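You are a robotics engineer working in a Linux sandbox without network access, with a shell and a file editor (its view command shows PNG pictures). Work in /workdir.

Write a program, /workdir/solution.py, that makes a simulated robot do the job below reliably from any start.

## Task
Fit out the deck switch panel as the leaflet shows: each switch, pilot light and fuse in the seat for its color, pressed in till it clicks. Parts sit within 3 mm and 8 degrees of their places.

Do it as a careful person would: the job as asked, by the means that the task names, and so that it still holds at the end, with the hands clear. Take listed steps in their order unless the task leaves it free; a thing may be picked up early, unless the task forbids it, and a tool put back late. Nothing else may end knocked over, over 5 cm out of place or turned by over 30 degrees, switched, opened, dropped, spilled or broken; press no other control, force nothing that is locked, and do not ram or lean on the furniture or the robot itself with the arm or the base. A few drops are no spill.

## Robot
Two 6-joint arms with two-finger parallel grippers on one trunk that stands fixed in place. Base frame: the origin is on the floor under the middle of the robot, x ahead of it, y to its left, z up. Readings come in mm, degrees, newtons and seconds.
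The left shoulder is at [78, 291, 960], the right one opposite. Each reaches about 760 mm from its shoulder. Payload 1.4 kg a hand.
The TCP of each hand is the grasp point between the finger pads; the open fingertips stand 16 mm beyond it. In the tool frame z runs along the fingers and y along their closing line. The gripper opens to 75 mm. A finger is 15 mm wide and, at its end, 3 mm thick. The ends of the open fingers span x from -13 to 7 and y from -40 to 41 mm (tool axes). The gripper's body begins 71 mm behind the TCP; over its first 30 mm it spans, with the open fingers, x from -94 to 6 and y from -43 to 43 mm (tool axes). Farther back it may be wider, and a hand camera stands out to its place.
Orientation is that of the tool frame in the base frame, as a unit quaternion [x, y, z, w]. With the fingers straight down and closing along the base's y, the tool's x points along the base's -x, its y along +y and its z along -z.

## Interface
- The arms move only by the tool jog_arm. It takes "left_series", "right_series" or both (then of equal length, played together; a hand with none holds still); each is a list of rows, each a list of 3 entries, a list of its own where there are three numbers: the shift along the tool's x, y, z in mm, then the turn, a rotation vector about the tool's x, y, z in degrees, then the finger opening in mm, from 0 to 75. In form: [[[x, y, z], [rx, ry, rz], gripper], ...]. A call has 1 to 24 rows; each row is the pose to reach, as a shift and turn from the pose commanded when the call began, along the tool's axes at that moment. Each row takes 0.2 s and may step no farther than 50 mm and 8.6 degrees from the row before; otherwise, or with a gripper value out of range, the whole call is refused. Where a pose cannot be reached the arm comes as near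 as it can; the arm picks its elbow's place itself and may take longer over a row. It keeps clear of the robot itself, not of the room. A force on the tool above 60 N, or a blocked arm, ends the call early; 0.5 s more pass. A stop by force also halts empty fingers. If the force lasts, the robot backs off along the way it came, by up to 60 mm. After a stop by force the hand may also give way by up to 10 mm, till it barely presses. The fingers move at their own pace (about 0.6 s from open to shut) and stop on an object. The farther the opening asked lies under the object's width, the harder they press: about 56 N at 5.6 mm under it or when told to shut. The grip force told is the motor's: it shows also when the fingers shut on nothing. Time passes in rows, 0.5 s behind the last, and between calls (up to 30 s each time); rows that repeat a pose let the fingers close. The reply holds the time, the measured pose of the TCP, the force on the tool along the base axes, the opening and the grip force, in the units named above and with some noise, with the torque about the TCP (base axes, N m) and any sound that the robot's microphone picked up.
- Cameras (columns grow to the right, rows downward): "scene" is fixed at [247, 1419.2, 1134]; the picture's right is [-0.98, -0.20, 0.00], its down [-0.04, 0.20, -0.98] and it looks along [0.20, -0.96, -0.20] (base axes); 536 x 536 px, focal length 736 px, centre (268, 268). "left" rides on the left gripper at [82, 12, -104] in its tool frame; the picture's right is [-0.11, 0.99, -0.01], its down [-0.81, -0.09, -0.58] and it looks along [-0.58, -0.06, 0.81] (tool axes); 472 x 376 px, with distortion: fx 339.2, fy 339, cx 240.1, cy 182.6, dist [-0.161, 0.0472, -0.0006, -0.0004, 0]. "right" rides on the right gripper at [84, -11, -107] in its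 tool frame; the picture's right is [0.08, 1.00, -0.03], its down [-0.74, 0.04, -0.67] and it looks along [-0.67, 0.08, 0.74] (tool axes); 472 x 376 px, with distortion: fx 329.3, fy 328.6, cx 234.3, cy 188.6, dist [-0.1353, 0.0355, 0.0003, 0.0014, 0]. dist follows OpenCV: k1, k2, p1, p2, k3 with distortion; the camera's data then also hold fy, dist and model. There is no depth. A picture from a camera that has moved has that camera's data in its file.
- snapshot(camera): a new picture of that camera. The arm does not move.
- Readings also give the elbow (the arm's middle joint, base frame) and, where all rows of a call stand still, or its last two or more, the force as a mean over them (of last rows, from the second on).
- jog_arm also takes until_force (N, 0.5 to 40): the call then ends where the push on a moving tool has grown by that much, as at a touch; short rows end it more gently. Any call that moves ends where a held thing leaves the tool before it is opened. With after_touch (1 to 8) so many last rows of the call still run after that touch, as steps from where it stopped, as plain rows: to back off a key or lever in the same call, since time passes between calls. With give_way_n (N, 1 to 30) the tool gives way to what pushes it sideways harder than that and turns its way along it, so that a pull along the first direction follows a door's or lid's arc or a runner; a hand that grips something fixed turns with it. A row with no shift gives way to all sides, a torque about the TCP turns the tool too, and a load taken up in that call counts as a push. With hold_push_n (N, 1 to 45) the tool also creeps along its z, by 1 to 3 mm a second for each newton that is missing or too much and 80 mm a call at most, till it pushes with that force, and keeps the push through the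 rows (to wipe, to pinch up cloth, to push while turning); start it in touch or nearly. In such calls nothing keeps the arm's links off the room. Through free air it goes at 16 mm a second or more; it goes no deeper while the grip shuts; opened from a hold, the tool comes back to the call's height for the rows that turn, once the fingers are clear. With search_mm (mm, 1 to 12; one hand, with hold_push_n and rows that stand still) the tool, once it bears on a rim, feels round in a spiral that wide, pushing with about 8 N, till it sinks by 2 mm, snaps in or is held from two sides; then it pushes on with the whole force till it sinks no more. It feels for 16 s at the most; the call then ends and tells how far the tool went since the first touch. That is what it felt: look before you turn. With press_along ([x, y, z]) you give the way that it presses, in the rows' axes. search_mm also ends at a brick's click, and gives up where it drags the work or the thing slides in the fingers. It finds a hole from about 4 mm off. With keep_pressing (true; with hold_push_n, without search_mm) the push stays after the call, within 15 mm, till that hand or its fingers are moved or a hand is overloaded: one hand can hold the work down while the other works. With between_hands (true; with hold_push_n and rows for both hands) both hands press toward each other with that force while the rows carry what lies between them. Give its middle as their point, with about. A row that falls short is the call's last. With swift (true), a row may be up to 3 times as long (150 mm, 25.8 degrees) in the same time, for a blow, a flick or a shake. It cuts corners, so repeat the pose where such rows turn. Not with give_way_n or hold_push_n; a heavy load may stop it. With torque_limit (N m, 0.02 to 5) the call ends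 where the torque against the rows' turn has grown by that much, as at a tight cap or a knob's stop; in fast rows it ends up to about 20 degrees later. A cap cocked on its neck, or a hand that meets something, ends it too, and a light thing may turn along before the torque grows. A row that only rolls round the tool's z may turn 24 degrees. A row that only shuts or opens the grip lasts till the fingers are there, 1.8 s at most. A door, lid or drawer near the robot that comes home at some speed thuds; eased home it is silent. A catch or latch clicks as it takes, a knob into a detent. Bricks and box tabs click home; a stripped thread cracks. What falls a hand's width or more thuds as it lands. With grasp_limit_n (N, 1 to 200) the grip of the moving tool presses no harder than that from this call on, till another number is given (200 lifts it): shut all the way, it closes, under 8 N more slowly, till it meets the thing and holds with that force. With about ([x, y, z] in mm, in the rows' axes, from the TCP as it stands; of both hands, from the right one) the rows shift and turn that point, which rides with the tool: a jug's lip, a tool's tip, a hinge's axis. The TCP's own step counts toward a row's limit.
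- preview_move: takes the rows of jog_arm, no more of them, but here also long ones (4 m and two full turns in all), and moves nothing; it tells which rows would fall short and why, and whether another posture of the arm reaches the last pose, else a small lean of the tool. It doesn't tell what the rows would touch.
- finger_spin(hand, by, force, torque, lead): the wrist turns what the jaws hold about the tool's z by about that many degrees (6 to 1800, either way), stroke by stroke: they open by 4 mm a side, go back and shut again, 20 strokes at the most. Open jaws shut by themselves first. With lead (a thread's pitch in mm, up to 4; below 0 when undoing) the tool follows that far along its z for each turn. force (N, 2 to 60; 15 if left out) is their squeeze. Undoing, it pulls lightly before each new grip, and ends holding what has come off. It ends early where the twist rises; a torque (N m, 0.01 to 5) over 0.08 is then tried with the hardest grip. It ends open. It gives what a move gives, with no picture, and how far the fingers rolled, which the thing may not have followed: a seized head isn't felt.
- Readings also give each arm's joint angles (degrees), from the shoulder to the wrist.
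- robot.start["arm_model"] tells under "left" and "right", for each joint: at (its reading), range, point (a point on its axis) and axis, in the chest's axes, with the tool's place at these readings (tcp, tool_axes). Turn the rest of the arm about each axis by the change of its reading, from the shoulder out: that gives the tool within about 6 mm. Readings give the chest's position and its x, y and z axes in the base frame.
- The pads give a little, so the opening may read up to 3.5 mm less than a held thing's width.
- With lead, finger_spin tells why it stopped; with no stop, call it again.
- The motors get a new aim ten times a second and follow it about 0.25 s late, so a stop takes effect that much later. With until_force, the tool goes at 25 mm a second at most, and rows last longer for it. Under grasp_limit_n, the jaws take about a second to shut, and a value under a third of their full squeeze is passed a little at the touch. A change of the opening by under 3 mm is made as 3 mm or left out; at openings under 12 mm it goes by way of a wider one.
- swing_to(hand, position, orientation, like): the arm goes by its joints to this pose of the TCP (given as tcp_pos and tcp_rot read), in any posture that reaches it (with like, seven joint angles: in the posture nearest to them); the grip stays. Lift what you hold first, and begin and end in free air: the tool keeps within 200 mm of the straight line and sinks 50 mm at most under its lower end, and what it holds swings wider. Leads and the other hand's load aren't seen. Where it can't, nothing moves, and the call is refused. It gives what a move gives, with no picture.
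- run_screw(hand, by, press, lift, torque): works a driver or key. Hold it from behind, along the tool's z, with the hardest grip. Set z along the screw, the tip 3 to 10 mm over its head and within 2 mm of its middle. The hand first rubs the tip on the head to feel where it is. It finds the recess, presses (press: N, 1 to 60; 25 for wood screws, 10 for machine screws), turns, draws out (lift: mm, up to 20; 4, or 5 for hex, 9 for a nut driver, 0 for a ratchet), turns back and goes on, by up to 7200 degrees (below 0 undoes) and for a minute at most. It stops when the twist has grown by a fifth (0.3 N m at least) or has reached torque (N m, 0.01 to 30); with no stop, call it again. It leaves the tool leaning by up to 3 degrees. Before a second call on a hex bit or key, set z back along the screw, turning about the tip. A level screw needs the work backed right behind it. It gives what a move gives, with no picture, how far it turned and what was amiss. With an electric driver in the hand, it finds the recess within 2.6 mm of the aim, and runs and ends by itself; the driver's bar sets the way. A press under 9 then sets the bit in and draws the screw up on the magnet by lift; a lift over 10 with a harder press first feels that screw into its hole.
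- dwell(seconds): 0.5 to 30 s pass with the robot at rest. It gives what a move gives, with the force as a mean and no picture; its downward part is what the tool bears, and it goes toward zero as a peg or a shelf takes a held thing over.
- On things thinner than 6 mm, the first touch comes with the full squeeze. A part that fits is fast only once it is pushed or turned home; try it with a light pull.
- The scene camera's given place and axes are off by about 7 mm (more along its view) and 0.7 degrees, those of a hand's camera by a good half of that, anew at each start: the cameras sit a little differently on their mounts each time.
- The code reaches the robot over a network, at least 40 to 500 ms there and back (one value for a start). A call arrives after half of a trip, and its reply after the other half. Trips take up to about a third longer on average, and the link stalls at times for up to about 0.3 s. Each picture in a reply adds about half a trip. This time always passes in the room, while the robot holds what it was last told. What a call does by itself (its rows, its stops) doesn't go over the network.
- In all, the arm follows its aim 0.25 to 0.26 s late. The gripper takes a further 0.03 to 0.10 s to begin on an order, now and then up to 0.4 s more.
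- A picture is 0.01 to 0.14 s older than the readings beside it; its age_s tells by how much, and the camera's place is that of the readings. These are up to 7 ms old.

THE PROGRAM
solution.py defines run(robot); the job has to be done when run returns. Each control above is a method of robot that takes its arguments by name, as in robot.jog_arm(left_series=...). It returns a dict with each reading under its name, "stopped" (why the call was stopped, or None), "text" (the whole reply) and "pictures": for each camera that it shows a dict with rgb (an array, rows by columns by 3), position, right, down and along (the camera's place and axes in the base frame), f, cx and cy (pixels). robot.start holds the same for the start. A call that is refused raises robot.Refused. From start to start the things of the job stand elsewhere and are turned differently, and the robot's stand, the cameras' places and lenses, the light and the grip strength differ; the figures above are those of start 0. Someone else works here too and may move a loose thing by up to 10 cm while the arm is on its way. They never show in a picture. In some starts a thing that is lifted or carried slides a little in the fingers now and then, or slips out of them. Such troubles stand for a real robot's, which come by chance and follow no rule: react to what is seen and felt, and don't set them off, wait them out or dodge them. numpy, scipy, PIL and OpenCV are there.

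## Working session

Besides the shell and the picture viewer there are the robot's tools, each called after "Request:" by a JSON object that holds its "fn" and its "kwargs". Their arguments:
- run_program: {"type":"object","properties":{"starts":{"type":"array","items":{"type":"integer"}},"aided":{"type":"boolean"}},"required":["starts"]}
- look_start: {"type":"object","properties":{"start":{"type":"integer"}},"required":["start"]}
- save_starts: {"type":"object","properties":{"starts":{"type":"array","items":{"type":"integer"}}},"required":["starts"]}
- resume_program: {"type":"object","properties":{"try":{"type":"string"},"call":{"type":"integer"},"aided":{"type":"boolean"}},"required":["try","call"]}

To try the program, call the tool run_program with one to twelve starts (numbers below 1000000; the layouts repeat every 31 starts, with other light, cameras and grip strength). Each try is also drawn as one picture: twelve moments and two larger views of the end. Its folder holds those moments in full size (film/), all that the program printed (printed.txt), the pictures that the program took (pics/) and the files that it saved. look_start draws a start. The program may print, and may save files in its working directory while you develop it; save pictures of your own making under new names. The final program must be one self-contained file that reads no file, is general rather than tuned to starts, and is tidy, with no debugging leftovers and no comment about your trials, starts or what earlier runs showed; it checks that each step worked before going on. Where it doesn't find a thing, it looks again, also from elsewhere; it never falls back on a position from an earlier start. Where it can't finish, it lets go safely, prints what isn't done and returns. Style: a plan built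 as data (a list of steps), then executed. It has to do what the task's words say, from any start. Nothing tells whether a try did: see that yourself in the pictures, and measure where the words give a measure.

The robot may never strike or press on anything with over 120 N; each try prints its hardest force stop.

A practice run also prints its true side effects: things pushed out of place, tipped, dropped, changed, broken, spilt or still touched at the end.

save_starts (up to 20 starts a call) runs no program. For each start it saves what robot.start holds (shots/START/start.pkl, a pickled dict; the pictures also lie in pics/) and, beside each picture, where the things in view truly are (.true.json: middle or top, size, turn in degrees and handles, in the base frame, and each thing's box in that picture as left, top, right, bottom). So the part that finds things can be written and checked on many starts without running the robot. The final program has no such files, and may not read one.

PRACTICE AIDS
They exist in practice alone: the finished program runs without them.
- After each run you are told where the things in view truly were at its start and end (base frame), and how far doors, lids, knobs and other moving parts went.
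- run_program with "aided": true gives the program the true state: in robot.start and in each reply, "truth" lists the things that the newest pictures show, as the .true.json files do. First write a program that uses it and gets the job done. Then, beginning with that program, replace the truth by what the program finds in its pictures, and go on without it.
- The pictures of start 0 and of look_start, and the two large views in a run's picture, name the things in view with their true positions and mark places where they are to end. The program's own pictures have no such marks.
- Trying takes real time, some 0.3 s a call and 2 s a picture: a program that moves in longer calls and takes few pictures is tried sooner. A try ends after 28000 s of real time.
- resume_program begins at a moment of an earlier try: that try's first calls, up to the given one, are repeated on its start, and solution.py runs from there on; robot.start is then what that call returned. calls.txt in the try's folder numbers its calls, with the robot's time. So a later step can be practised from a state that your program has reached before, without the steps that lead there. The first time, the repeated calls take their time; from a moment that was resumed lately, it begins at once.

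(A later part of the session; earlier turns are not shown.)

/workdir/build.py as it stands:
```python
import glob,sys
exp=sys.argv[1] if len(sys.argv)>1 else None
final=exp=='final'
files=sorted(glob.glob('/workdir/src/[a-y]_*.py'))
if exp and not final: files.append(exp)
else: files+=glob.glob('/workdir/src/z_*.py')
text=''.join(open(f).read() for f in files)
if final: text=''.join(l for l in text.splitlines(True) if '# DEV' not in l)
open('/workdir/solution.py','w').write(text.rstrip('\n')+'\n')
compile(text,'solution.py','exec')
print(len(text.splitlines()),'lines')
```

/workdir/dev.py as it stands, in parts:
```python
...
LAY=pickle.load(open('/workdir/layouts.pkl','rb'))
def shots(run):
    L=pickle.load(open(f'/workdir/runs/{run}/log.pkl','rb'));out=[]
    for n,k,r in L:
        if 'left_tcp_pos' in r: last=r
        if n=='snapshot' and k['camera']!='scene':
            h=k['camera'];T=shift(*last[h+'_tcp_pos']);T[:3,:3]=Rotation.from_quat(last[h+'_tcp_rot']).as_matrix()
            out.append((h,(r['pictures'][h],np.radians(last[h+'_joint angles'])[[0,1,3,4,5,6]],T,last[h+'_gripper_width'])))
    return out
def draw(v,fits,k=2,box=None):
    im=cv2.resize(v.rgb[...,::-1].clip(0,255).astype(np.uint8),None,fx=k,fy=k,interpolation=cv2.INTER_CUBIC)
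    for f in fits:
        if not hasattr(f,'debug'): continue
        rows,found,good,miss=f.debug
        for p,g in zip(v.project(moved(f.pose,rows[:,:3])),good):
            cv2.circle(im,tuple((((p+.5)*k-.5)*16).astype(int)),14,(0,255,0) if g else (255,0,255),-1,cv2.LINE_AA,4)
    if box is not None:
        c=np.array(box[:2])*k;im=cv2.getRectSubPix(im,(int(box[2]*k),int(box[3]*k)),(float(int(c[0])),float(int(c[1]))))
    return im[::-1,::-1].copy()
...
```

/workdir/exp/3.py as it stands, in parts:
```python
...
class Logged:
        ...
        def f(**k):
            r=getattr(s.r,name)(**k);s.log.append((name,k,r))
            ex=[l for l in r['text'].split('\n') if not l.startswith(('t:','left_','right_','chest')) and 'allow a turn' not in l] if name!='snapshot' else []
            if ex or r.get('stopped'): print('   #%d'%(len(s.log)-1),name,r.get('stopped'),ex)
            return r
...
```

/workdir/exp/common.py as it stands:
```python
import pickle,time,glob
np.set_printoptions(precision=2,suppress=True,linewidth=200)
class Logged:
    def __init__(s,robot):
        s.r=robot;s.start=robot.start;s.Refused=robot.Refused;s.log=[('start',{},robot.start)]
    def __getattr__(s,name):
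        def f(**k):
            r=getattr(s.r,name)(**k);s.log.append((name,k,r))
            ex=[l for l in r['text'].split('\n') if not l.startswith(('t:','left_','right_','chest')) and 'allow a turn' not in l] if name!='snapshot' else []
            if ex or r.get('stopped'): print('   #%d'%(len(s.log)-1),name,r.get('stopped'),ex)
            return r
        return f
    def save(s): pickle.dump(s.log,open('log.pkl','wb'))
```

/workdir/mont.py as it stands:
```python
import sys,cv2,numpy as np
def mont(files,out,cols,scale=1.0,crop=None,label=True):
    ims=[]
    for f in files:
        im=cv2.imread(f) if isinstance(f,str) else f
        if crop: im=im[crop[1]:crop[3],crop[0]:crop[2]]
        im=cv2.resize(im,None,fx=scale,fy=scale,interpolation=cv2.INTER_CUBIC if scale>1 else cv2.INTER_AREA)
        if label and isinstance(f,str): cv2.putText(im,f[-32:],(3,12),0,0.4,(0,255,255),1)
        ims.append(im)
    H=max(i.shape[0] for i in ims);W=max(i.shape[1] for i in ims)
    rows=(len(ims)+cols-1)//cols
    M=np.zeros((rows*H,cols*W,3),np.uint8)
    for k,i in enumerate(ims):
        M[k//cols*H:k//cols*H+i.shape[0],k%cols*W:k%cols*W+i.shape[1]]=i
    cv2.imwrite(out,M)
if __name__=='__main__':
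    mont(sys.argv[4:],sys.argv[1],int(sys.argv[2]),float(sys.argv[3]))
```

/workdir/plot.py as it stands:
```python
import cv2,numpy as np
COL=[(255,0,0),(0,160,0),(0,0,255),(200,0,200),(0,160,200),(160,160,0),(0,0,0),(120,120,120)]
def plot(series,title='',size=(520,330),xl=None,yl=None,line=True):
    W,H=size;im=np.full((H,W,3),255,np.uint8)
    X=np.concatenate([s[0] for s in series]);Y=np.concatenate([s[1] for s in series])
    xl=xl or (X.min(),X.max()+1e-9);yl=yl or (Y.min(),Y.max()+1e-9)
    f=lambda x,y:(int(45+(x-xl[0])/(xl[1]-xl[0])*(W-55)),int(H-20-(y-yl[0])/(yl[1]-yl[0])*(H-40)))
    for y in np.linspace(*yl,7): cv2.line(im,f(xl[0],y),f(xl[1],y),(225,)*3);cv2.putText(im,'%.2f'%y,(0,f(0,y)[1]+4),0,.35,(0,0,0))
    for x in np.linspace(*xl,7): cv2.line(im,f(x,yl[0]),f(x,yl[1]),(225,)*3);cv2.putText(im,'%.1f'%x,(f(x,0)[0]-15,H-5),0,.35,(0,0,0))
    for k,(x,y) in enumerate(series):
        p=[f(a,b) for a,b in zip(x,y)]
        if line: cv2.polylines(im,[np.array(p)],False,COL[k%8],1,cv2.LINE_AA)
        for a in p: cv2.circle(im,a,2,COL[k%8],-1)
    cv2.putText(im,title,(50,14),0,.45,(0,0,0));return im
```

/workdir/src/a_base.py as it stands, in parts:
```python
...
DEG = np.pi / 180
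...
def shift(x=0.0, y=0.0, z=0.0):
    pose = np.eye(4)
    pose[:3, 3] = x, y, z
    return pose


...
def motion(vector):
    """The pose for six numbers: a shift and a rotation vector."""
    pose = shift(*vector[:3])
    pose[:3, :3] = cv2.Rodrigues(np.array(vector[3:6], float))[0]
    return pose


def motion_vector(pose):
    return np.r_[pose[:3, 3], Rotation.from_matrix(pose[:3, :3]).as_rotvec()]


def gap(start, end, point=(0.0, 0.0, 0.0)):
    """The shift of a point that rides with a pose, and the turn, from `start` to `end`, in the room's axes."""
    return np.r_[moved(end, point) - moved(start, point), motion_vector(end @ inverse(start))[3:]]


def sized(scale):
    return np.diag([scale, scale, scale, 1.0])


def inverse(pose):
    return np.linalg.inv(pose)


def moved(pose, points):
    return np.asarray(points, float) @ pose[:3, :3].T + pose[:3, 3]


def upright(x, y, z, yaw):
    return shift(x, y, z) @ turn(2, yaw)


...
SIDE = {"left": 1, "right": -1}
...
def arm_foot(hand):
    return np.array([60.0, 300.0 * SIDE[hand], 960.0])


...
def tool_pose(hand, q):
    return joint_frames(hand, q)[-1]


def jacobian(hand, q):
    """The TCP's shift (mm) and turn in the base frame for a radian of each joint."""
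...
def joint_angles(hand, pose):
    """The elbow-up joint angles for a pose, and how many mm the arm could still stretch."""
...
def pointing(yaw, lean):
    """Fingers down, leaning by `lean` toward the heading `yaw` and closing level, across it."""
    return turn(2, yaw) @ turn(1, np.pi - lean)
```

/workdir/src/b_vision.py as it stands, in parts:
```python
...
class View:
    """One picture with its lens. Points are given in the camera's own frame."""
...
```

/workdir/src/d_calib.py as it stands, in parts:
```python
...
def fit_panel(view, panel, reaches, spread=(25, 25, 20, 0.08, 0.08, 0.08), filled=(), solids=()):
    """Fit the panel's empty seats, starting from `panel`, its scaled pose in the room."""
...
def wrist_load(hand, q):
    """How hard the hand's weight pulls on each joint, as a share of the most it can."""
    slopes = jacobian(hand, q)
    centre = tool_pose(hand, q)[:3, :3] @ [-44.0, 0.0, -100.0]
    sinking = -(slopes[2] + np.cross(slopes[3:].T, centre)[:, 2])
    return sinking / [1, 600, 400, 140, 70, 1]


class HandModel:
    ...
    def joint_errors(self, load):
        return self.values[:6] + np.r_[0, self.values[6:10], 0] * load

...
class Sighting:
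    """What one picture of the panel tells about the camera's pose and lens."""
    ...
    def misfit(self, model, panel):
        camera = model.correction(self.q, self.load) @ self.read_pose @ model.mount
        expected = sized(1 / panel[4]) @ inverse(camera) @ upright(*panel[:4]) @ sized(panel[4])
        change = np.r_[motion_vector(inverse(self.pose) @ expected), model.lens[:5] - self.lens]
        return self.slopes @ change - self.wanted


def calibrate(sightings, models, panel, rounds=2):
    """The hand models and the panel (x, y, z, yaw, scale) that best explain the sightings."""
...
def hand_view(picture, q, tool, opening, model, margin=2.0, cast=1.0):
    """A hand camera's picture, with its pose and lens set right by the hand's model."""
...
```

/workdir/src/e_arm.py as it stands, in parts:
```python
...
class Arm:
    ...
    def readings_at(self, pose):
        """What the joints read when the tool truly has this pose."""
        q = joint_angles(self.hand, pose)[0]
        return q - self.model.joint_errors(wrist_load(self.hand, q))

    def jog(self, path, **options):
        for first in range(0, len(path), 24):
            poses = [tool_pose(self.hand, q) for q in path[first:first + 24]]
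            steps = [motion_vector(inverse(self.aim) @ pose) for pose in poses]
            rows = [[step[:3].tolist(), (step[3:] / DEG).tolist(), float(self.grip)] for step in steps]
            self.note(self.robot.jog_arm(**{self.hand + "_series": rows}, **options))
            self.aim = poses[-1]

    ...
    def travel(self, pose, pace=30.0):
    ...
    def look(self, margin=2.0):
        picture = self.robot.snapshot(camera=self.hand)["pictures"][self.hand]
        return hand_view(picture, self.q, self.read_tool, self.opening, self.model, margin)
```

```bash
cd /workdir && cat > t16.py <<'E'
exec(open('dev.py').read())
CAL=pickle.load(open('cal.pkl','rb'));OUT=pickle.load(open('parts.pkl','rb'))
SG={};VQ={}
for s in(3,5,9,14):
    S=shots(f'006_start{s}');vals,panel=CAL[s];SG[s]=[]
    for h in SIDE:
        A=[a for hh,a in S if hh==h]
        for a in A[4:25]:
            v=hand_view(*a,HandModel(h,vals[h]));f=fit_panel(v,upright(*panel[:4])@sized(panel[4]),(4,2,2))
            if f.matched>80: SG[s].append(Sighting(h,v,f))
        for i,a in enumerate(A): VQ[s,h,i]=(a[1],View(a[0]).pose) if i>=25 else None
Base=HandModel
def variant(name,base=1e-3,alpha=1e-5,gain=1e-6,tilt=1e-6,off=2,sag=.3):
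    global HandModel
    class HandModel(Base):
        SPREAD=np.r_[[off*DEG]*6,[sag*DEG]*4,Base.SPREAD[10:],[base]*3,alpha,[gain]*6,[tilt]*2]
        def __init__(s,hand,values=None):
            values=np.zeros(33) if values is None else values;Base.__init__(s,hand,values[:21]);s.values=values
        def correction(s,q,load=None):
            load=wrist_load(s.hand,q) if load is None else load;v=s.values
            R=tool_pose(s.hand,q);T=tool_pose(s.hand,q+s.joint_errors(load)+v[25:31]*(q-[.3,.7,1.5,.6,1.57,0]))
            d=v[21:24]-v[24]*(tool_pose(s.hand,q+v[:6])[:3,3]-R[:3,3])
            return shift(*d)@shift(*arm_foot(s.hand))@motion([0,0,0,*v[31:33],0])@shift(*-arm_foot(s.hand))@T@inverse(R)
    print(name)
    for s in SG:
        m,p=calibrate(SG[s],{h:HandModel(h) for h in SIDE},CAL[s][1],2);m,p=calibrate(SG[s],m,p,2)
        chi=sum((x.misfit(m[x.hand],p)**2).sum() for x in SG[s]);o=''
        for h in SIDE:
            d=[]
            for x in OUT:
                if x[:2]==(s,h):
                    q,rp=VQ[x[:3]];b=Base(h,CAL[s][0][h]);X=m[h].correction(q)@rp@m[h].mount@inverse(b.correction(q)@rp@b.mount)@x[5]
                    d.append(X[:3,3]-[*x[6],LAY[s]['zt']+18.5*p[4]])
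            d=np.array(d);o+=f'{np.median(d,0).round(1)}~{np.median(np.abs(d-np.median(d,0)),0).round(1)} '
        print('  ',s,'chi2 %.0f'%chi,o,'H %.1f'%((p[2]-LAY[s]['zt'])/p[4]))
        if '-v' in name:
            for h in SIDE: a=m[h].values;print('       ',(a[:10]/DEG).round(1),a[10:13].round(1),a[21:25].round(2),(100*a[25:31]).round(1),(a[31:]/DEG).round(1))
variant('plain');variant('base -v',base=10);variant('alpha -v',alpha=1);variant('all -v',10,1,.01,.01)
E
python t16.py
```

```text
plain
   3 chi2 305 [-7.   6.5 -2.9]~[1.6 0.9 0.9] [-0.8  1.9 -2.1]~[2.2 0.9 1.7]  H 40.6
   5 chi2 564 [-11.5  16.3   0.8]~[1.7 2.1 0.9] [ 2.2 11.1  0.7]~[1.7 1.7 1.5]  H 43.9
   9 chi2 524 [12.4 -1.8 -5.4]~[1.  1.  0.7] [ 4.8 -8.1 -4.1]~[1.4 0.9 1.2]  H 38.7
   14 chi2 607 [ 3.5 -4.2 -2.3]~[1.4 0.7 0.9] [-2.7 -8.6 -3. ]~[1.4 0.9 1.6]  H 41.3
base -v
   3 chi2 288 [-6.1  3.9 -2.5]~[1.4 0.8 0.9] [-2.9  0.6 -1.6]~[1.9 0.9 1.7]  H 40.9
        [-0.2 -0.4  0.9  0.1  0.6 -0.5  0.5  0.1  0.2  0.2] [-3.8 -2.  -5.4] [ 1.51 -2.12 -0.15  0.  ] [-0.  0. -0.  0. -0.  0.] [ 0. -0.]
        [ 0.4 -0.4  0.4 -0.8  0.9 -1.7  0.5  0.1  0.1  0.1] [-1.9 -4.6 -7.2] [-1.51  2.12  0.15  0.  ] [-0.  0. -0.  0. -0. -0.] [-0. -0.]
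   5 chi2 521 [-7.3 13.  -1.5]~[1.8 1.6 0.6] [ 0.5  7.  -0.7]~[1.4 1.6 1.6]  H 41.7
        [-0.6 -0.1 -1.   3.7  1.7 -0.1  0.8 -0.2  0.2 -0.1] [-1.6  3.3 -5.3] [ 3.07  1.84 -6.81 -0.  ] [-0.  0. -0.  0. -0.  0.] [ 0. -0.]
        [ 0.7  0.4  0.7 -2.9 -1.4  0.4  0.4 -0.2  0.2  0.5] [-2.9 -3.5 -7.1] [-3.07 -1.84  6.81 -0.  ] [ 0.  0. -0.  0. -0.  0.] [-0. -0.]
   9 chi2 506 [10.7 -0.4 -4. ]~[0.8 0.6 0.8] [ 5.5 -6.  -3. ]~[1.4 1.  1. ]  H 40.1
        [-0.1 -0.   0.2 -3.4  0.1  0.2  0.7  0.   0.3  0.2] [-0.2 -3.5 -6.7] [-1.08 -1.99  2.26  0.  ] [-0.  0. -0. -0. -0.  0.] [ 0. -0.]
        [-0.5 -0.4  0.2 -2.  -0.3 -3.7  0.8  0.2 -0.2  0.5] [-0.1 -1.1  0.1] [ 1.08  1.99 -2.27  0.  ] [-0.  0. -0.  0. -0. -0.] [-0. -0.]
   14 chi2 607 [ 3.  -3.6 -2.3]~[1.5 0.5 0.9] [-2.3 -7.9 -3. ]~[1.5 0.9 1.6]  H 41.3
        [ 0.  -0.4  0.7 -2.  -1.2  0.5  0.6 -0.1 -0.  -0.1] [-0.6 -1.6 -2.7] [-0.39 -0.1  -0.13 -0.  ] [-0.  0. -0.  0. -0.  0.] [ 0. -0.]
        [-0.1  0.4  0.4 -0.2  0.9 -3.6  0.3 -0.2 -0.3  0.1] [ 2.3  4.6 -3.7] [0.39 0.1  0.13 0.  ] [-0.  0. -0.  0. -0.  0.] [-0. -0.]
alpha -v
   3 chi2 296 [-6.9  6.  -2.1]~[1.5 1.  0.9] [-1.1  1.7 -1.2]~[2.2 1.  1.7]  H 41.5
        [-0.4 -0.7  1.2  0.1  0.6 -0.6  0.5  0.3  0.2  0.2] [-4.  -2.4 -5.1] [ 0.   -0.   -0.    0.38] [-0.  0.  0.  0. -0.  0.] [ 0. -0.]
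        [ 0.8 -0.3  0.4 -0.7  0.9 -1.5  0.5  0.1  0.1  0.1] [-1.6 -3.7 -7.4] [-0.    0.    0.    0.07] [-0.  0. -0. -0. -0. -0.] [-0. -0.]
   5 chi2 543 [-12.4  17.8   0.8]~[2.  2.2 1.1] [ 3.  12.6 -0.5]~[1.8 1.8 1.5]  H 42.7
        [-1.1  0.8 -1.   3.1  1.7 -0.1  0.4 -0.2  0.3 -0.1] [-1.6  2.8 -4.9] [ 0.    0.   -0.   -0.22] [-0.  0. -0.  0. -0.  0.] [ 0. -0.]
        [ 0.9 -0.8  0.8 -2.1 -1.4  0.1  1.  -0.2  0.   0.5] [-3.1 -1.9 -7.7] [-0.   -0.    0.   -0.14] [ 0.  0. -0.  0. -0.  0.] [-0. -0.]
   9 chi2 521 [12.1 -2.5 -6.6]~[0.9 0.8 0.9] [ 3.6 -8.1 -5.3]~[1.6 0.9 1.2]  H 37.2
        [ 0.4  0.5  0.1 -3.6  0.   0.4  0.5 -0.1  0.2  0.1] [-0.6 -2.7 -7.2] [ 0.   -0.    0.    0.11] [-0.  0. -0. -0. -0.  0.] [ 0. -0.]
        [-0.8  0.8  0.2 -2.8 -0.3 -3.6  0.4  0.2 -0.2  0.6] [-0.1 -1.2  0.5] [-0.    0.   -0.    0.25] [-0.  0. -0.  0. -0. -0.] [-0. -0.]
   14 chi2 720 [ 2.6 -3.1 -0.9]~[1.5 0.4 0.9] [-2.  -6.  -2.2]~[1.4 0.7 1.5]  H 42.6
        [ 0.  -0.7  0.8 -1.9 -1.2  0.5  0.8 -0.1 -0.1 -0.1] [-0.5 -1.  -3.1] [-0.    0.    0.    0.06] [-0.  0. -0.  0. -0.  0.] [ 0. -0.]
        [-0.5  0.5  1.1 -1.2  1.1 -3.9  0.4 -0.  -0.3  0.2] [-0.4  3.6 -3.5] [ 0.   -0.   -0.    0.76] [-0.  0. -0.  0. -0.  0.] [-0. -0.]
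all -v
   3 chi2 247 [-7.6  3.1  2. ]~[1.6 1.  1. ] [-0.9  6.   1.5]~[2.  1.2 1.5]  H 45.3
        [-0.4  0.1  1.1  0.4  0.4 -0.4  0.1  0.1  0.2  0.1] [-3.5 -0.2 -5.1] [ 1.24 -3.44  0.28 -0.24] [ 0.1  0.1 -0.6 -0.3 -0.4 -0. ] [-0.  -0.8]
        [ 0.8 -0.2  0.2 -0.5  0.9 -1.6  0.2  0.1  0.1 -0. ] [-2.2 -2.9 -7.4] [-1.23  3.43 -0.31  0.09] [-0.8  0.1 -0.3 -0.3 -0.  -0.3] [ 0.1 -0.2]
   5 chi2 380 [-5.1  6.6  3.8]~[1.6 1.2 0.7] [-0.   7.2  5.8]~[1.5 0.9 1.7]  H 48.3
        [-0.3  1.  -1.6  3.8  1.7 -0.1  0.2  0.3  0.9 -0.2] [-1.5  4.3 -5. ] [ 3.57  0.44 -4.64  0.02] [-0.7  0.9  0.5  1.  -0.6  0. ] [-0.1 -0.8]
        [ 0.4  0.1  0.7 -2.2 -1.8  0.6  0.2  0.1  0.2  0.1] [-3.2 -2.2 -6.5] [-3.57 -0.44  4.61  0.1 ] [ 0.1  0.6 -0.1 -0.3 -0.6 -0. ] [-0.1 -0.7]
   9 chi2 452 [ 16.3 -10.    2. ]~[1.4 1.3 1. ] [ 2.2 -8.4  1.8]~[1.2 1.2 0.9]  H 45.2
        [ 1.   0.3  0.5 -2.9 -0.3  0.5 -0.1 -0.   0.   0. ] [ 0.  -1.5 -6.7] [ 4.95 -4.16  0.57  0.31] [ 0.1  0.5 -0.7 -0.9 -0.2 -0. ] [ 0.3 -0.6]
        [-1.6  0.9  0.3 -2.4 -0.6 -3.6  0.2  0.2  0.1  0. ] [-1.1  1.1  0.7] [-4.96  4.18 -0.61  0.19] [-0.4 -0.3 -0.4  0.2 -1.   0. ] [ 0.  -0.9]
   14 chi2 433 [ 5. -8.  1.]~[1.5 1.2 0.9] [-2.8 -8.6  1.6]~[1.5 0.9 1.3]  H 44.3
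        [ 0.3  0.2  0.4 -1.8 -1.4  0.6  0.3  0.2  0.2 -0. ] [-0.5 -1.4 -2.2] [ 0.75 -1.36  0.71  0.07] [-0.1  0.5  0.2  0.2 -0.3 -0. ] [ 0.2 -0.6]
        [-0.4  0.9  0.3  0.1  0.4 -3.2  0.2  0.  -0.1 -0. ] [ 2.2  6.  -3.3] [-0.75  1.36 -0.73 -0.22] [ 0.4  0.4  0.2  0.4 -0.3  0. ] [-0.  -1.3]
```

```bash
cd /workdir && python - <<'E'
s=open('dev.py').read()
a=s.index('def shots');b=s.index('def draw')
s=s[:a]+'''class _R:
    def __init__(s,r): s.start=r
def shots(run,full=False):
    L=pickle.load(open(glob.glob(f'/workdir/runs/{run}*/log.pkl')[0],'rb'));out=[];H={h:[] for h in SIDE}
    for i,(n,k,r) in enumerate(L):
        if 'left_tcp_pos' in r:
            last=r
            for h in SIDE: H[h].append(r)
        if n=='snapshot' and k['camera']!='scene':
            h=k['camera'];a=Arm(_R(last),h)
            out.append((h,(r['pictures'][h],a.q,a.read_tool,a.opening))+((last,i) if full else ()))
    return out
'''+s[b:]
open('dev.py','w').write(s)
E
cat > t17.py <<'E'
exec(open('dev.py').read())
from plot import plot
panel,st,_=pickle.load(open('runs/008_start5/state.pkl','rb'));P=upright(*panel[:4])@sized(panel[4]);R=[]
for run in('008','010'):
  for h,a,r,i in shots(run,True):
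    m=HandModel(h,st[h][0]);v=hand_view(*a,m,3)
    f=max((fit_panel(v,P@shift(x,0,z),(14,10,6,4,2,2)) for x,z in((0,0),(-8,-12),(0,-12),(-15,-12))),key=lambda f:f.matched)
    if f.matched<100 or f.share<.7: continue
    T=P@inverse(f.pose)@inverse(v.pose)@v.tool
    dq=np.linalg.solve(jacobian(h,a[1]),gap(v.tool,T))/DEG;tq=jacobian(h,a[1]).T@np.r_[np.array(r[h+'_contact_force'])/1000,r[h+'_moment']]
    g=gap(v.tool,T)
    if run=='010': print(i,h,f.matched,g[:3],g[3:]/DEG,dq,tq)
    else: R.append((dq,tq,g))
R=np.array(R);print('std',R[:,0].std(0),R[:,2,:3].std(0),R[:,2,3:].std(0)/DEG,'corr',np.array([np.corrcoef(R[:,0,j],R[:,1,j])[0,1] for j in range(6)]))
E
python t17.py
```

```text
3 left 100 [2.16 0.29 1.31] [-0.27 -0.11  0.1 ] [-0.11  0.25 -0.76  0.42 -0.27  0.06] [-0.07 -0.11  0.17  0.21 -0.01  0.06]
14 left 125 [ 2.22 -1.96 -0.01] [-0.11  0.19 -0.05] [ 0.25  0.56 -1.    0.6  -0.03  0.22] [ 0.2   0.32  0.3   0.09 -0.08  0.07]
16 left 427 [ 1.78 -0.09 -0.26] [-0.3  -0.09  0.07] [-0.08  0.36 -0.51  0.08 -0.3   0.07] [ 0.3   0.75  0.5   0.08 -0.1  -0.  ]
18 left 396 [0.81 0.86 0.77] [0.03 0.09 0.06] [-0.14  0.16 -0.48  0.4  -0.03 -0.07] [-0.15 -0.06  0.27  0.31  0.07 -0.09]
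25 left 369 [-0.17 -0.54 -0.37] [ 0.03  0.14 -0.09] [ 0.05  0.2  -0.29  0.23 -0.04 -0.03] [ 0.09  0.31 -0.08 -0.26  0.   -0.01]
29 left 371 [0.06 0.4  2.15] [ 0.01  0.02 -0.01] [-0.05 -0.15 -0.23  0.39 -0.02 -0.05] [-0.1  -3.92 -2.24 -0.15 -0.1  -0.03]
39 left 347 [ 9.36 -0.75 18.58] [-0.54 -2.57  0.38] [-0.17 -1.98 -0.34 -0.22  0.7  -0.  ] [  0.39 -19.48 -11.6   -2.07   0.     0.07]
43 left 438 [ 0.07  0.2  -0.31] [ 0.04  0.19 -0.02] [-0.04  0.21 -0.34  0.31 -0.06 -0.04] [-0.41  0.45  0.36  0.15  0.09 -0.04]
45 left 339 [ 0.42  1.   -0.18] [0.26 0.03 0.08] [-0.06  0.16 -0.25  0.26  0.2  -0.02] [-0.1   0.14  0.53  0.51  0.04 -0.07]
50 right 100 [2.02 0.95 0.69] [ 0.55 -0.34 -0.16] [-0.13  0.03 -0.14 -0.29 -0.45  0.22] [ 0.19 -0.29 -0.06  0.1  -0.1   0.01]
68 right 116 [-2.05  0.47  2.13] [ 0.53 -0.32 -0.  ] [-0.11 -0.87  0.86 -0.39 -0.49  0.09] [ 0.   -1.59 -0.2   0.37 -0.01 -0.03]
70 right 109 [0.05 0.12 0.9 ] [ 0.48 -0.15  0.05] [-0.21 -0.25  0.16 -0.13 -0.52 -0.06] [-0.05  0.26 -0.22 -0.29 -0.02 -0.01]
72 right 149 [1.13 1.14 1.97] [ 0.34 -0.17  0.14] [-0.   -0.1  -0.33  0.21 -0.34 -0.01] [-0.16  0.7   0.69  0.18  0.07 -0.02]
74 right 347 [ 1.06 -0.73  1.15] [ 0.19  0.   -0.05] [-0.18  0.06 -0.35  0.21 -0.21 -0.05] [-0.28  0.61  0.98  0.79  0.07 -0.02]
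83 right 322 [0.59 0.41 0.82] [ 0.12 -0.01  0.05] [-0.02  0.11 -0.38  0.21 -0.12 -0.03] [-0.28 -0.11 -0.01  0.06  0.1  -0.04]
87 right 305 [ 1.28 -1.01  0.82] [ 0.11 -0.06 -0.11] [-0.18  0.04 -0.24  0.1  -0.09 -0.04] [ 0.38  0.46  0.28  0.08 -0.1   0.01]
97 right 268 [ 1.67 -0.31  1.85] [ 0.25 -0.19 -0.12] [-0.15 -0.06 -0.26  0.04 -0.14  0.02] [-0.49 -2.23 -0.86  0.22  0.15 -0.04]
101 right 346 [ 0.64 -0.12  0.47] [ 0.05  0.02 -0.03] [-0.06  0.16 -0.4   0.24 -0.06 -0.01] [-0.24  0.32  0.34  0.19  0.09 -0.02]
103 right 238 [1.2  0.17 1.2 ] [ 0.08  0.03 -0.28] [-0.1   0.33 -0.87  0.55 -0.08  0.19] [-0.47 -0.3  -0.62 -0.55  0.19 -0.01]
108 right 119 [18.3  -2.06 -4.52] [ 1.74 -0.85  4.25] [-1.31  3.82 -5.14  1.48 -3.93 -4.43] [-0.04 -0.54 -0.49 -0.21  0.04 -0.05]
128 right 118 [-2.41 -2.52  2.53] [ 0.21 -0.09 -0.26] [-0.42 -0.8   0.74 -0.02 -0.26 -0.07] [ 0.24  0.33  0.16  0.02 -0.06 -0.01]
130 right 139 [ 1.67 -1.78  0.78] [ 0.41 -0.01  0.  ] [-0.41  0.29 -0.62  0.36 -0.54 -0.21] [-0.44 -0.05 -0.69 -0.55  0.17 -0.1 ]
132 right 167 [0.98 0.23 0.92] [ 0.26  0.07 -0.01] [-0.11  0.32 -0.85  0.47 -0.28  0.01] [ 0.16  0.4   0.69  0.65 -0.03 -0.06]
148 right 161 [0.5  0.26 0.6 ] [ 0.26  0.01 -0.04] [-0.07  0.04 -0.21  0.07 -0.23  0.06] [ 0.09  0.58  0.79  0.65 -0.03 -0.04]
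152 right 163 [-0.01  2.13  0.42] [ 0.2  -0.03  0.18] [ 0.14  0.14 -0.35  0.1  -0.17  0.03] [-0.03  0.07 -0.15 -0.21  0.01  0.  ]
161 right 167 [1.23 1.03 1.64] [ 0.34 -0.27  0.02] [-0.02 -0.1  -0.1  -0.19 -0.17  0.04] [-0.88 -0.34  0.64  0.86  0.35 -0.14]
165 right 202 [-0.23  1.79 -0.15] [0.16 0.13 0.21] [ 0.11  0.3  -0.57  0.3  -0.22 -0.02] [ 0.09  1.02  1.09  0.73 -0.   -0.07]
167 right 244 [ 1.4  -0.24  1.21] [-0.04  0.01 -0.27] [-0.11  0.38 -0.97  0.62  0.04  0.16] [-0.39 -0.97 -1.14 -0.71  0.13  0.03]
std [0.09 0.16 0.4  0.35 0.1  0.14] [0.53 0.74 0.8 ] [0.1  0.11 0.14] corr [ 0.15 -0.35  0.01  0.12 -0.11 -0.24]
```

```bash
cd /workdir && cat exp/common.py exp/cal.py exp/ins.py > exp/4.py; cat >> exp/4.py <<'E'
def run(robot):
    robot=Logged(robot)
    try:
        arms,panel,truth=load(robot,'008_start5');P=upright(*panel[:4]);a=arms['left'];a.grip=0
        T=P@shift(10,0,60)@pointing(0,12*DEG);a.travel(shift(z=40)@T);a.travel(T);q=a.readings_at(T)
        for rep in range(8):
            for sg in (1,-1):
                d=sg*2*DEG*np.array([1,-.5,.5,1,1,1])
                a.jog([q+d/2,q+d,q+d]);a.jog([q+d*x for x in np.linspace(1,-.1,14 if rep<4 else 2)]+[q-.1*d]*2);a.look()
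    finally:
        robot.save()
E
python build.py exp/4.py
```

```text
909 lines
```

Request:
{"fn": "resume_program", "kwargs": {"try": "008_start5", "call": 207}}

```text
start 5: the program ran to its end; ended at 406 s after 51 calls; force stops 0; side effects: none; picture: runs/011_start5/film.png
truly, at the start (base frame, mm): rocker switch middle [335.0, 312.0, 760.0], turned 57.0 degrees; pilot light middle [423.0, -326.0, 762.0], turned -153.0 degrees; fuse middle [539.0, -176.0, 766.0], turned -60.0 degrees; rocker switch middle [353.0, 151.0, 760.0], turned 80.0 degrees; pilot light middle [387.0, -264.0, 762.0], turned 177.0 degrees; fuse middle [611.0, -299.0, 766.0], turned 120.0 degrees; rocker switch middle [497.0, 363.0, 760.0], turned -115.0 degrees; pilot light middle [432.0, -238.0, 762.0], turned 0.0 degrees; fuse middle [530.0, -264.0, 766.0], turned -60.0 degrees; rocker switch middle [584.0, 391.0, 760.0], turned -68.0 degrees; pilot light middle [504.0, -361.0, 762.0], turned -34.0 degrees; fuse middle [566.0, -325.0, 766.0], turned 120.0 degrees; pilot light middle [468.0, -299.0, 762.0], turned -17.0 degrees; fuse middle [494.0, -202.0, 766.0], turned 120.0 degrees; rocker switch middle [596.0, 468.0, 760.0], turned -117.0 degrees; pilot light middle [458.0, -387.0, 762.0], turned -22.0 degrees
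truly, at the end (base frame, mm): pilot light middle [423.0, -326.0, 762.0], turned -153.0 degrees; fuse middle [539.0, -176.0, 766.0], turned -60.0 degrees; rocker switch middle [353.0, 151.0, 760.0], turned 80.0 degrees; pilot light middle [387.0, -264.0, 762.0], turned 177.0 degrees; fuse middle [611.0, -299.0, 766.0], turned 120.0 degrees; rocker switch middle [497.0, 363.0, 760.0], turned -115.0 degrees; pilot light middle [432.0, -238.0, 762.0], turned 0.0 degrees; fuse middle [530.0, -264.0, 766.0], turned -60.0 degrees; rocker switch middle [584.0, 391.0, 760.0], turned -68.0 degrees; pilot light middle [504.0, -361.0, 762.0], turned -34.0 degrees; fuse middle [566.0, -325.0, 766.0], turned 120.0 degrees; rocker switch middle [606.0, 305.0, 760.0], turned -95.0 degrees; pilot light middle [468.0, -299.0, 762.0], turned -17.0 degrees; fuse middle [494.0, -202.0, 766.0], turned 120.0 degrees; rocker switch middle [596.0, 468.0, 760.0], turned -117.0 degrees; pilot light middle [458.0, -387.0, 762.0], turned -22.0 degrees
```

```bash
cd /workdir && cat > t18.py <<'E'
exec(open('dev.py').read())
panel,st,_=pickle.load(open('runs/008_start5/state.pkl','rb'));P=upright(*panel[:4])@sized(panel[4]);M=[]
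for h,a,r,i in shots('011',True):
    m=HandModel(h,st[h][0]);v=hand_view(*a,m,3);f=fit_panel(v,P,(6,4,2,2));M.append(inverse(a[2])@v.read_pose)
    T=P@inverse(f.pose)@inverse(v.pose)@v.tool;g=gap(v.tool,T,moved(inverse(T),P[:3,3]));e=motion_vector(M[-1]@inverse(M[0]))
    print(f.matched,g[:3],g[3:]/DEG,np.linalg.solve(jacobian(h,a[1]),gap(v.tool,T))/DEG,'cam-tool',e[:3],e[3:]/DEG)
print({k:(v if k!='rgb' else 0) for k,v in a[0].items()}.__repr__()[:50],list(a[0]['position']),list(a[0]['right']),a[0]['age_s'])
E
python t18.py
```

```text
210 [ 2.36  1.77 -1.17] [ 0.18 -1.49 -0.1 ] [   0.05  100.15 -204.87  103.44    0.78   -0.24] cam-tool [0. 0. 0.] [-0.  0.  0.]
122 [0.15 2.91 0.7 ] [-1.06 -1.05 -0.7 ] [ -0.53 -19.74  39.99 -21.71  -0.79  -1.07] cam-tool [ 0.08  0.23 -0.26] [ 0.04  0.01 -0.07]
199 [ 2.57  1.97 -0.98] [ 0.22 -1.4  -0.11] [   0.01  101.6  -207.87  105.09    0.76   -0.27] cam-tool [0.06 0.   0.14] [ 0.01 -0.   -0.06]
103 [ 1.36  0.85 -1.06] [-0.58 -2.25 -0.3 ] [  0.04 -43.75  89.4  -47.95   0.37  -0.37] cam-tool [ 0.19  0.01 -0.14] [-0.01 -0.02  0.01]
188 [ 2.49  1.79 -1.25] [ 0.11 -1.47 -0.21] [   0.    447.48 -915.69  466.91    0.67   -0.37] cam-tool [ 0.15 -0.09 -0.22] [ 0.01 -0.01 -0.01]
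100 [ 3.24  1.03 -3.23] [ 0.07 -2.42  0.42] [  0.24 -37.13  76.38 -41.38   1.24   0.36] cam-tool [-0.01 -0.15 -0.25] [ 0.01 -0.03 -0.08]
211 [ 2.57  2.02 -0.54] [ 0.15 -1.55 -0.16] [  0.02 -59.33 121.35 -63.37   0.74  -0.33] cam-tool [ 0.21 -0.09 -0.02] [-0.01  0.01 -0.03]
135 [-0.15  4.14  0.62] [-0.86 -0.34 -0.6 ] [-0.67 -8.85 17.81 -9.71 -0.91 -1.1 ] cam-tool [ 0.18 -0.05 -0.05] [-0.    0.04 -0.04]
194 [ 1.17  3.33 -1.79] [ 0.12 -0.91  0.23] [ -0.15 -15.72  32.37 -17.42   0.5   -0.05] cam-tool [0.03 0.04 0.  ] [ 0.01 -0.01 -0.02]
114 [-1.26  3.42  1.87] [-1.85  0.18 -1.71] [ -1.04  -9.46  18.86 -10.17  -2.31  -2.3 ] cam-tool [-0.09  0.14 -0.13] [ 0.03 -0.02 -0.1 ]
200 [ 0.63  3.27 -1.07] [ 0.21 -1.33  0.29] [ -0.   -22.94  46.89 -25.05   0.82   0.09] cam-tool [0.16 0.16 0.29] [-0.   -0.01 -0.07]
116 [-0.17  3.5   0.17] [-0.89 -1.26 -0.68] [ -0.46 -51.77 105.6  -55.41  -0.53  -1.04] cam-tool [ 0.25 -0.04 -0.04] [-0.03 -0.01 -0.06]
214 [ 1.31  2.76 -1.12] [ 0.13 -1.25  0.08] [ -0.04 -34.76  71.16 -37.48   0.65  -0.13] cam-tool [-0.01  0.02  0.04] [ 0.02  0.04 -0.04]
133 [ 0.22  4.08 -1.18] [-0.73 -1.15 -0.46] [ -0.48 -33.42  68.37 -36.37  -0.37  -0.88] cam-tool [ 0.22 -0.23 -0.04] [ 0.    0.03 -0.02]
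183 [ 2.27  3.55 -3.05] [ 0.22 -0.18  0.28] [-0.33 -1.    2.71 -1.79  0.25 -0.11] cam-tool [ 0.1   0.01 -0.16] [-0.    0.01 -0.04]
131 [ 0.25  3.45 -0.43] [-0.47 -1.19 -0.13] [ -0.31 -36.28  74.06 -39.09  -0.02  -0.45] cam-tool [ 0.32  0.1  -0.15] [-0.02  0.02 -0.03]
{'position': array([440.8,  78.8, 926.7]), 'right' [np.float64(440.8), np.float64(78.8), np.float64(926.7)] [np.float64(0.1171), np.float64(0.993), np.float64(-0.0139)] 0.047
```

```bash
cd /workdir && sed -i 's/T=P@shift(10,0,60)@pointing(0,12\*DEG)/T=P@shift(-5,0,65)@pointing(-15*DEG,17*DEG);assert in_reach("left",T,12)/; s/;a.grip=0$/;a.grip=75/' exp/4.py && python build.py exp/4.py; sed -i "s/'011'/'012'/; s/(6,4,2,2)/(10,6,4,2,2)/; /^print({/d" t18.py
```

```text
909 lines
```

Request:
{"fn": "resume_program", "kwargs": {"try": "008_start5", "call": 207}}

```text
start 5: the program crashed; ended at 336 s after 0 calls; force stops 0; side effects: none; picture: runs/012_start5/film.png
truly, at the start (base frame, mm): rocker switch middle [335.0, 312.0, 760.0], turned 57.0 degrees; pilot light middle [423.0, -326.0, 762.0], turned -153.0 degrees; fuse middle [539.0, -176.0, 766.0], turned -60.0 degrees; rocker switch middle [353.0, 151.0, 760.0], turned 80.0 degrees; pilot light middle [387.0, -264.0, 762.0], turned 177.0 degrees; fuse middle [611.0, -299.0, 766.0], turned 120.0 degrees; rocker switch middle [497.0, 363.0, 760.0], turned -115.0 degrees; pilot light middle [432.0, -238.0, 762.0], turned 0.0 degrees; fuse middle [530.0, -264.0, 766.0], turned -60.0 degrees; rocker switch middle [584.0, 391.0, 760.0], turned -68.0 degrees; pilot light middle [504.0, -361.0, 762.0], turned -34.0 degrees; fuse middle [566.0, -325.0, 766.0], turned 120.0 degrees; pilot light middle [468.0, -299.0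, 762.0], turned -17.0 degrees; fuse middle [494.0, -202.0, 766.0], turned 120.0 degrees; rocker switch middle [596.0, 468.0, 760.0], turned -117.0 degrees; pilot light middle [458.0, -387.0, 762.0], turned -22.0 degrees
truly, at the end (base frame, mm): rocker switch middle [335.0, 312.0, 760.0], turned 57.0 degrees; pilot light middle [423.0, -326.0, 762.0], turned -153.0 degrees; fuse middle [539.0, -176.0, 766.0], turned -60.0 degrees; rocker switch middle [353.0, 151.0, 760.0], turned 80.0 degrees; pilot light middle [387.0, -264.0, 762.0], turned 177.0 degrees; fuse middle [611.0, -299.0, 766.0], turned 120.0 degrees; rocker switch middle [497.0, 363.0, 760.0], turned -115.0 degrees; pilot light middle [432.0, -238.0, 762.0], turned 0.0 degrees; fuse middle [530.0, -264.0, 766.0], turned -60.0 degrees; rocker switch middle [584.0, 391.0, 760.0], turned -68.0 degrees; pilot light middle [504.0, -361.0, 762.0], turned -34.0 degrees; fuse middle [566.0, -325.0, 766.0], turned 120.0 degrees; rocker switch middle [606.0, 305.0, 760.0], turned -95.0 degrees; pilot light middle [468.0, -299.0, 762.0], turned -17.0 degrees; fuse middle [494.0, -202.0, 766.0], turned 120.0 degrees; rocker switch middle [596.0, 468.0, 760.0], turned -117.0 degrees
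Traceback (most recent call last):
  File "solution.py", line 903, in run
    T=P@shift(-5,0,65)@pointing(-15*DEG,17*DEG);assert in_reach("left",T,12);a.travel(shift(z=40)@T);a.travel(T);q=a.readings_at(T)
                                                       ~~~~~~~~^^^^^^^^^^^^^
AssertionError
```

```bash
cd /workdir && python t18.py | sed 's/cam-tool.*//'
```

```text
(no output)
```

```bash
cd /workdir && sed -i 's/shift(-5,0,65)@pointing(-15\*DEG,17\*DEG)/shift(-25,10,65)@pointing(-15*DEG,17*DEG)/' exp/4.py && python build.py exp/4.py; sed -i "s/'012'/'013'/" t18.py; python -c "
exec(open('dev.py').read())
print(joint_angles('left',shift(524,84,851)@pointing(-13*DEG,17*DEG)))"
```

```text
909 lines
(array([0.44, 0.94, 0.96, 0.95, 1.63, 0.2 ]), np.float64(33.12482570727195))
```

Request:
{"fn": "resume_program", "kwargs": {"try": "008_start5", "call": 207}}

```text
start 5: the program ran to its end; ended at 406 s after 51 calls; force stops 0; side effects: none; picture: runs/013_start5/film.png
truly, at the start (base frame, mm): rocker switch middle [335.0, 312.0, 760.0], turned 57.0 degrees; pilot light middle [423.0, -326.0, 762.0], turned -153.0 degrees; fuse middle [539.0, -176.0, 766.0], turned -60.0 degrees; rocker switch middle [353.0, 151.0, 760.0], turned 80.0 degrees; pilot light middle [387.0, -264.0, 762.0], turned 177.0 degrees; fuse middle [611.0, -299.0, 766.0], turned 120.0 degrees; rocker switch middle [497.0, 363.0, 760.0], turned -115.0 degrees; pilot light middle [432.0, -238.0, 762.0], turned 0.0 degrees; fuse middle [530.0, -264.0, 766.0], turned -60.0 degrees; rocker switch middle [584.0, 391.0, 760.0], turned -68.0 degrees; pilot light middle [504.0, -361.0, 762.0], turned -34.0 degrees; fuse middle [566.0, -325.0, 766.0], turned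 120.0 degrees; pilot light middle [468.0, -299.0, 762.0], turned -17.0 degrees; fuse middle [494.0, -202.0, 766.0], turned 120.0 degrees; rocker switch middle [596.0, 468.0, 760.0], turned -117.0 degrees; pilot light middle [458.0, -387.0, 762.0], turned -22.0 degrees
truly, at the end (base frame, mm): pilot light middle [423.0, -326.0, 762.0], turned -153.0 degrees; fuse middle [539.0, -176.0, 766.0], turned -60.0 degrees; rocker switch middle [353.0, 151.0, 760.0], turned 80.0 degrees; pilot light middle [387.0, -264.0, 762.0], turned 177.0 degrees; fuse middle [611.0, -299.0, 766.0], turned 120.0 degrees; pilot light middle [432.0, -238.0, 762.0], turned 0.0 degrees; fuse middle [530.0, -264.0, 766.0], turned -60.0 degrees; rocker switch middle [584.0, 391.0, 760.0], turned -68.0 degrees; pilot light middle [504.0, -361.0, 762.0], turned -34.0 degrees; fuse middle [566.0, -325.0, 766.0], turned 120.0 degrees; rocker switch middle [606.0, 305.0, 760.0], turned -95.0 degrees; pilot light middle [468.0, -299.0, 762.0], turned -17.0 degrees; fuse middle [494.0, -202.0, 766.0], turned 120.0 degrees; rocker switch middle [596.0, 468.0, 760.0], turned -117.0 degrees; pilot light middle [458.0, -387.0, 762.0], turned -22.0 degrees; fuse middle [575.0, -237.0, 766.0], turned 120.0 degrees
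```

```bash
cd /workdir && python t18.py | sed 's/cam-tool.*//'
```

```text
441 [-0.89 -1.59  0.53] [ 0.15  0.1  -0.21] [ 0.23  0.24 -0.6   0.52  0.09 -0.02] 
421 [ 0.34  0.9  -0.36] [0.05 0.17 0.06] [-0.12  0.27 -0.47  0.37 -0.05 -0.05] 
441 [-0.67 -1.73  0.92] [ 0.13  0.06 -0.2 ] [ 0.23  0.25 -0.69  0.57  0.1  -0.  ] 
423 [ 0.31  1.01 -0.58] [0.07 0.22 0.05] [-0.13  0.34 -0.55  0.44 -0.06 -0.06] 
424 [-0.72 -1.64  0.43] [ 0.14  0.12 -0.17] [ 0.22  0.3  -0.7   0.56  0.08  0.02] 
424 [ 0.24  0.95 -0.12] [0.05 0.19 0.03] [-0.12  0.25 -0.49  0.43 -0.07 -0.08] 
431 [-0.73 -1.62  0.61] [ 0.14  0.07 -0.17] [ 0.23  0.23 -0.6   0.5   0.11  0.03] 
427 [ 0.4   0.9  -0.07] [0.04 0.14 0.04] [-0.12  0.23 -0.44  0.36 -0.05 -0.07] 
421 [-0.72 -1.81  0.16] [ 0.14  0.14 -0.18] [ 0.23  0.37 -0.77  0.59  0.07  0.03] 
434 [0.25 0.81 0.28] [0.05 0.13 0.05] [-0.1   0.19 -0.45  0.4  -0.03 -0.04] 
429 [-0.75 -1.99  0.7 ] [ 0.13  0.09 -0.21] [ 0.25  0.3  -0.75  0.59  0.08  0.02] 
425 [0.52 1.09 0.01] [0.07 0.18 0.03] [-0.14  0.32 -0.65  0.52 -0.05 -0.09] 
425 [-0.89 -1.8   0.44] [ 0.11  0.12 -0.18] [ 0.23  0.26 -0.62  0.52  0.06  0.03] 
436 [0.32 1.11 0.03] [0.05 0.14 0.03] [-0.13  0.18 -0.37  0.34 -0.05 -0.1 ] 
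439 [-0.74 -1.86  0.5 ] [ 0.13  0.06 -0.2 ] [ 0.25  0.24 -0.59  0.46  0.1   0.02] 
443 [0.71 1.11 0.01] [0.11 0.11 0.05] [-0.12  0.31 -0.62  0.46  0.02 -0.08] 
```

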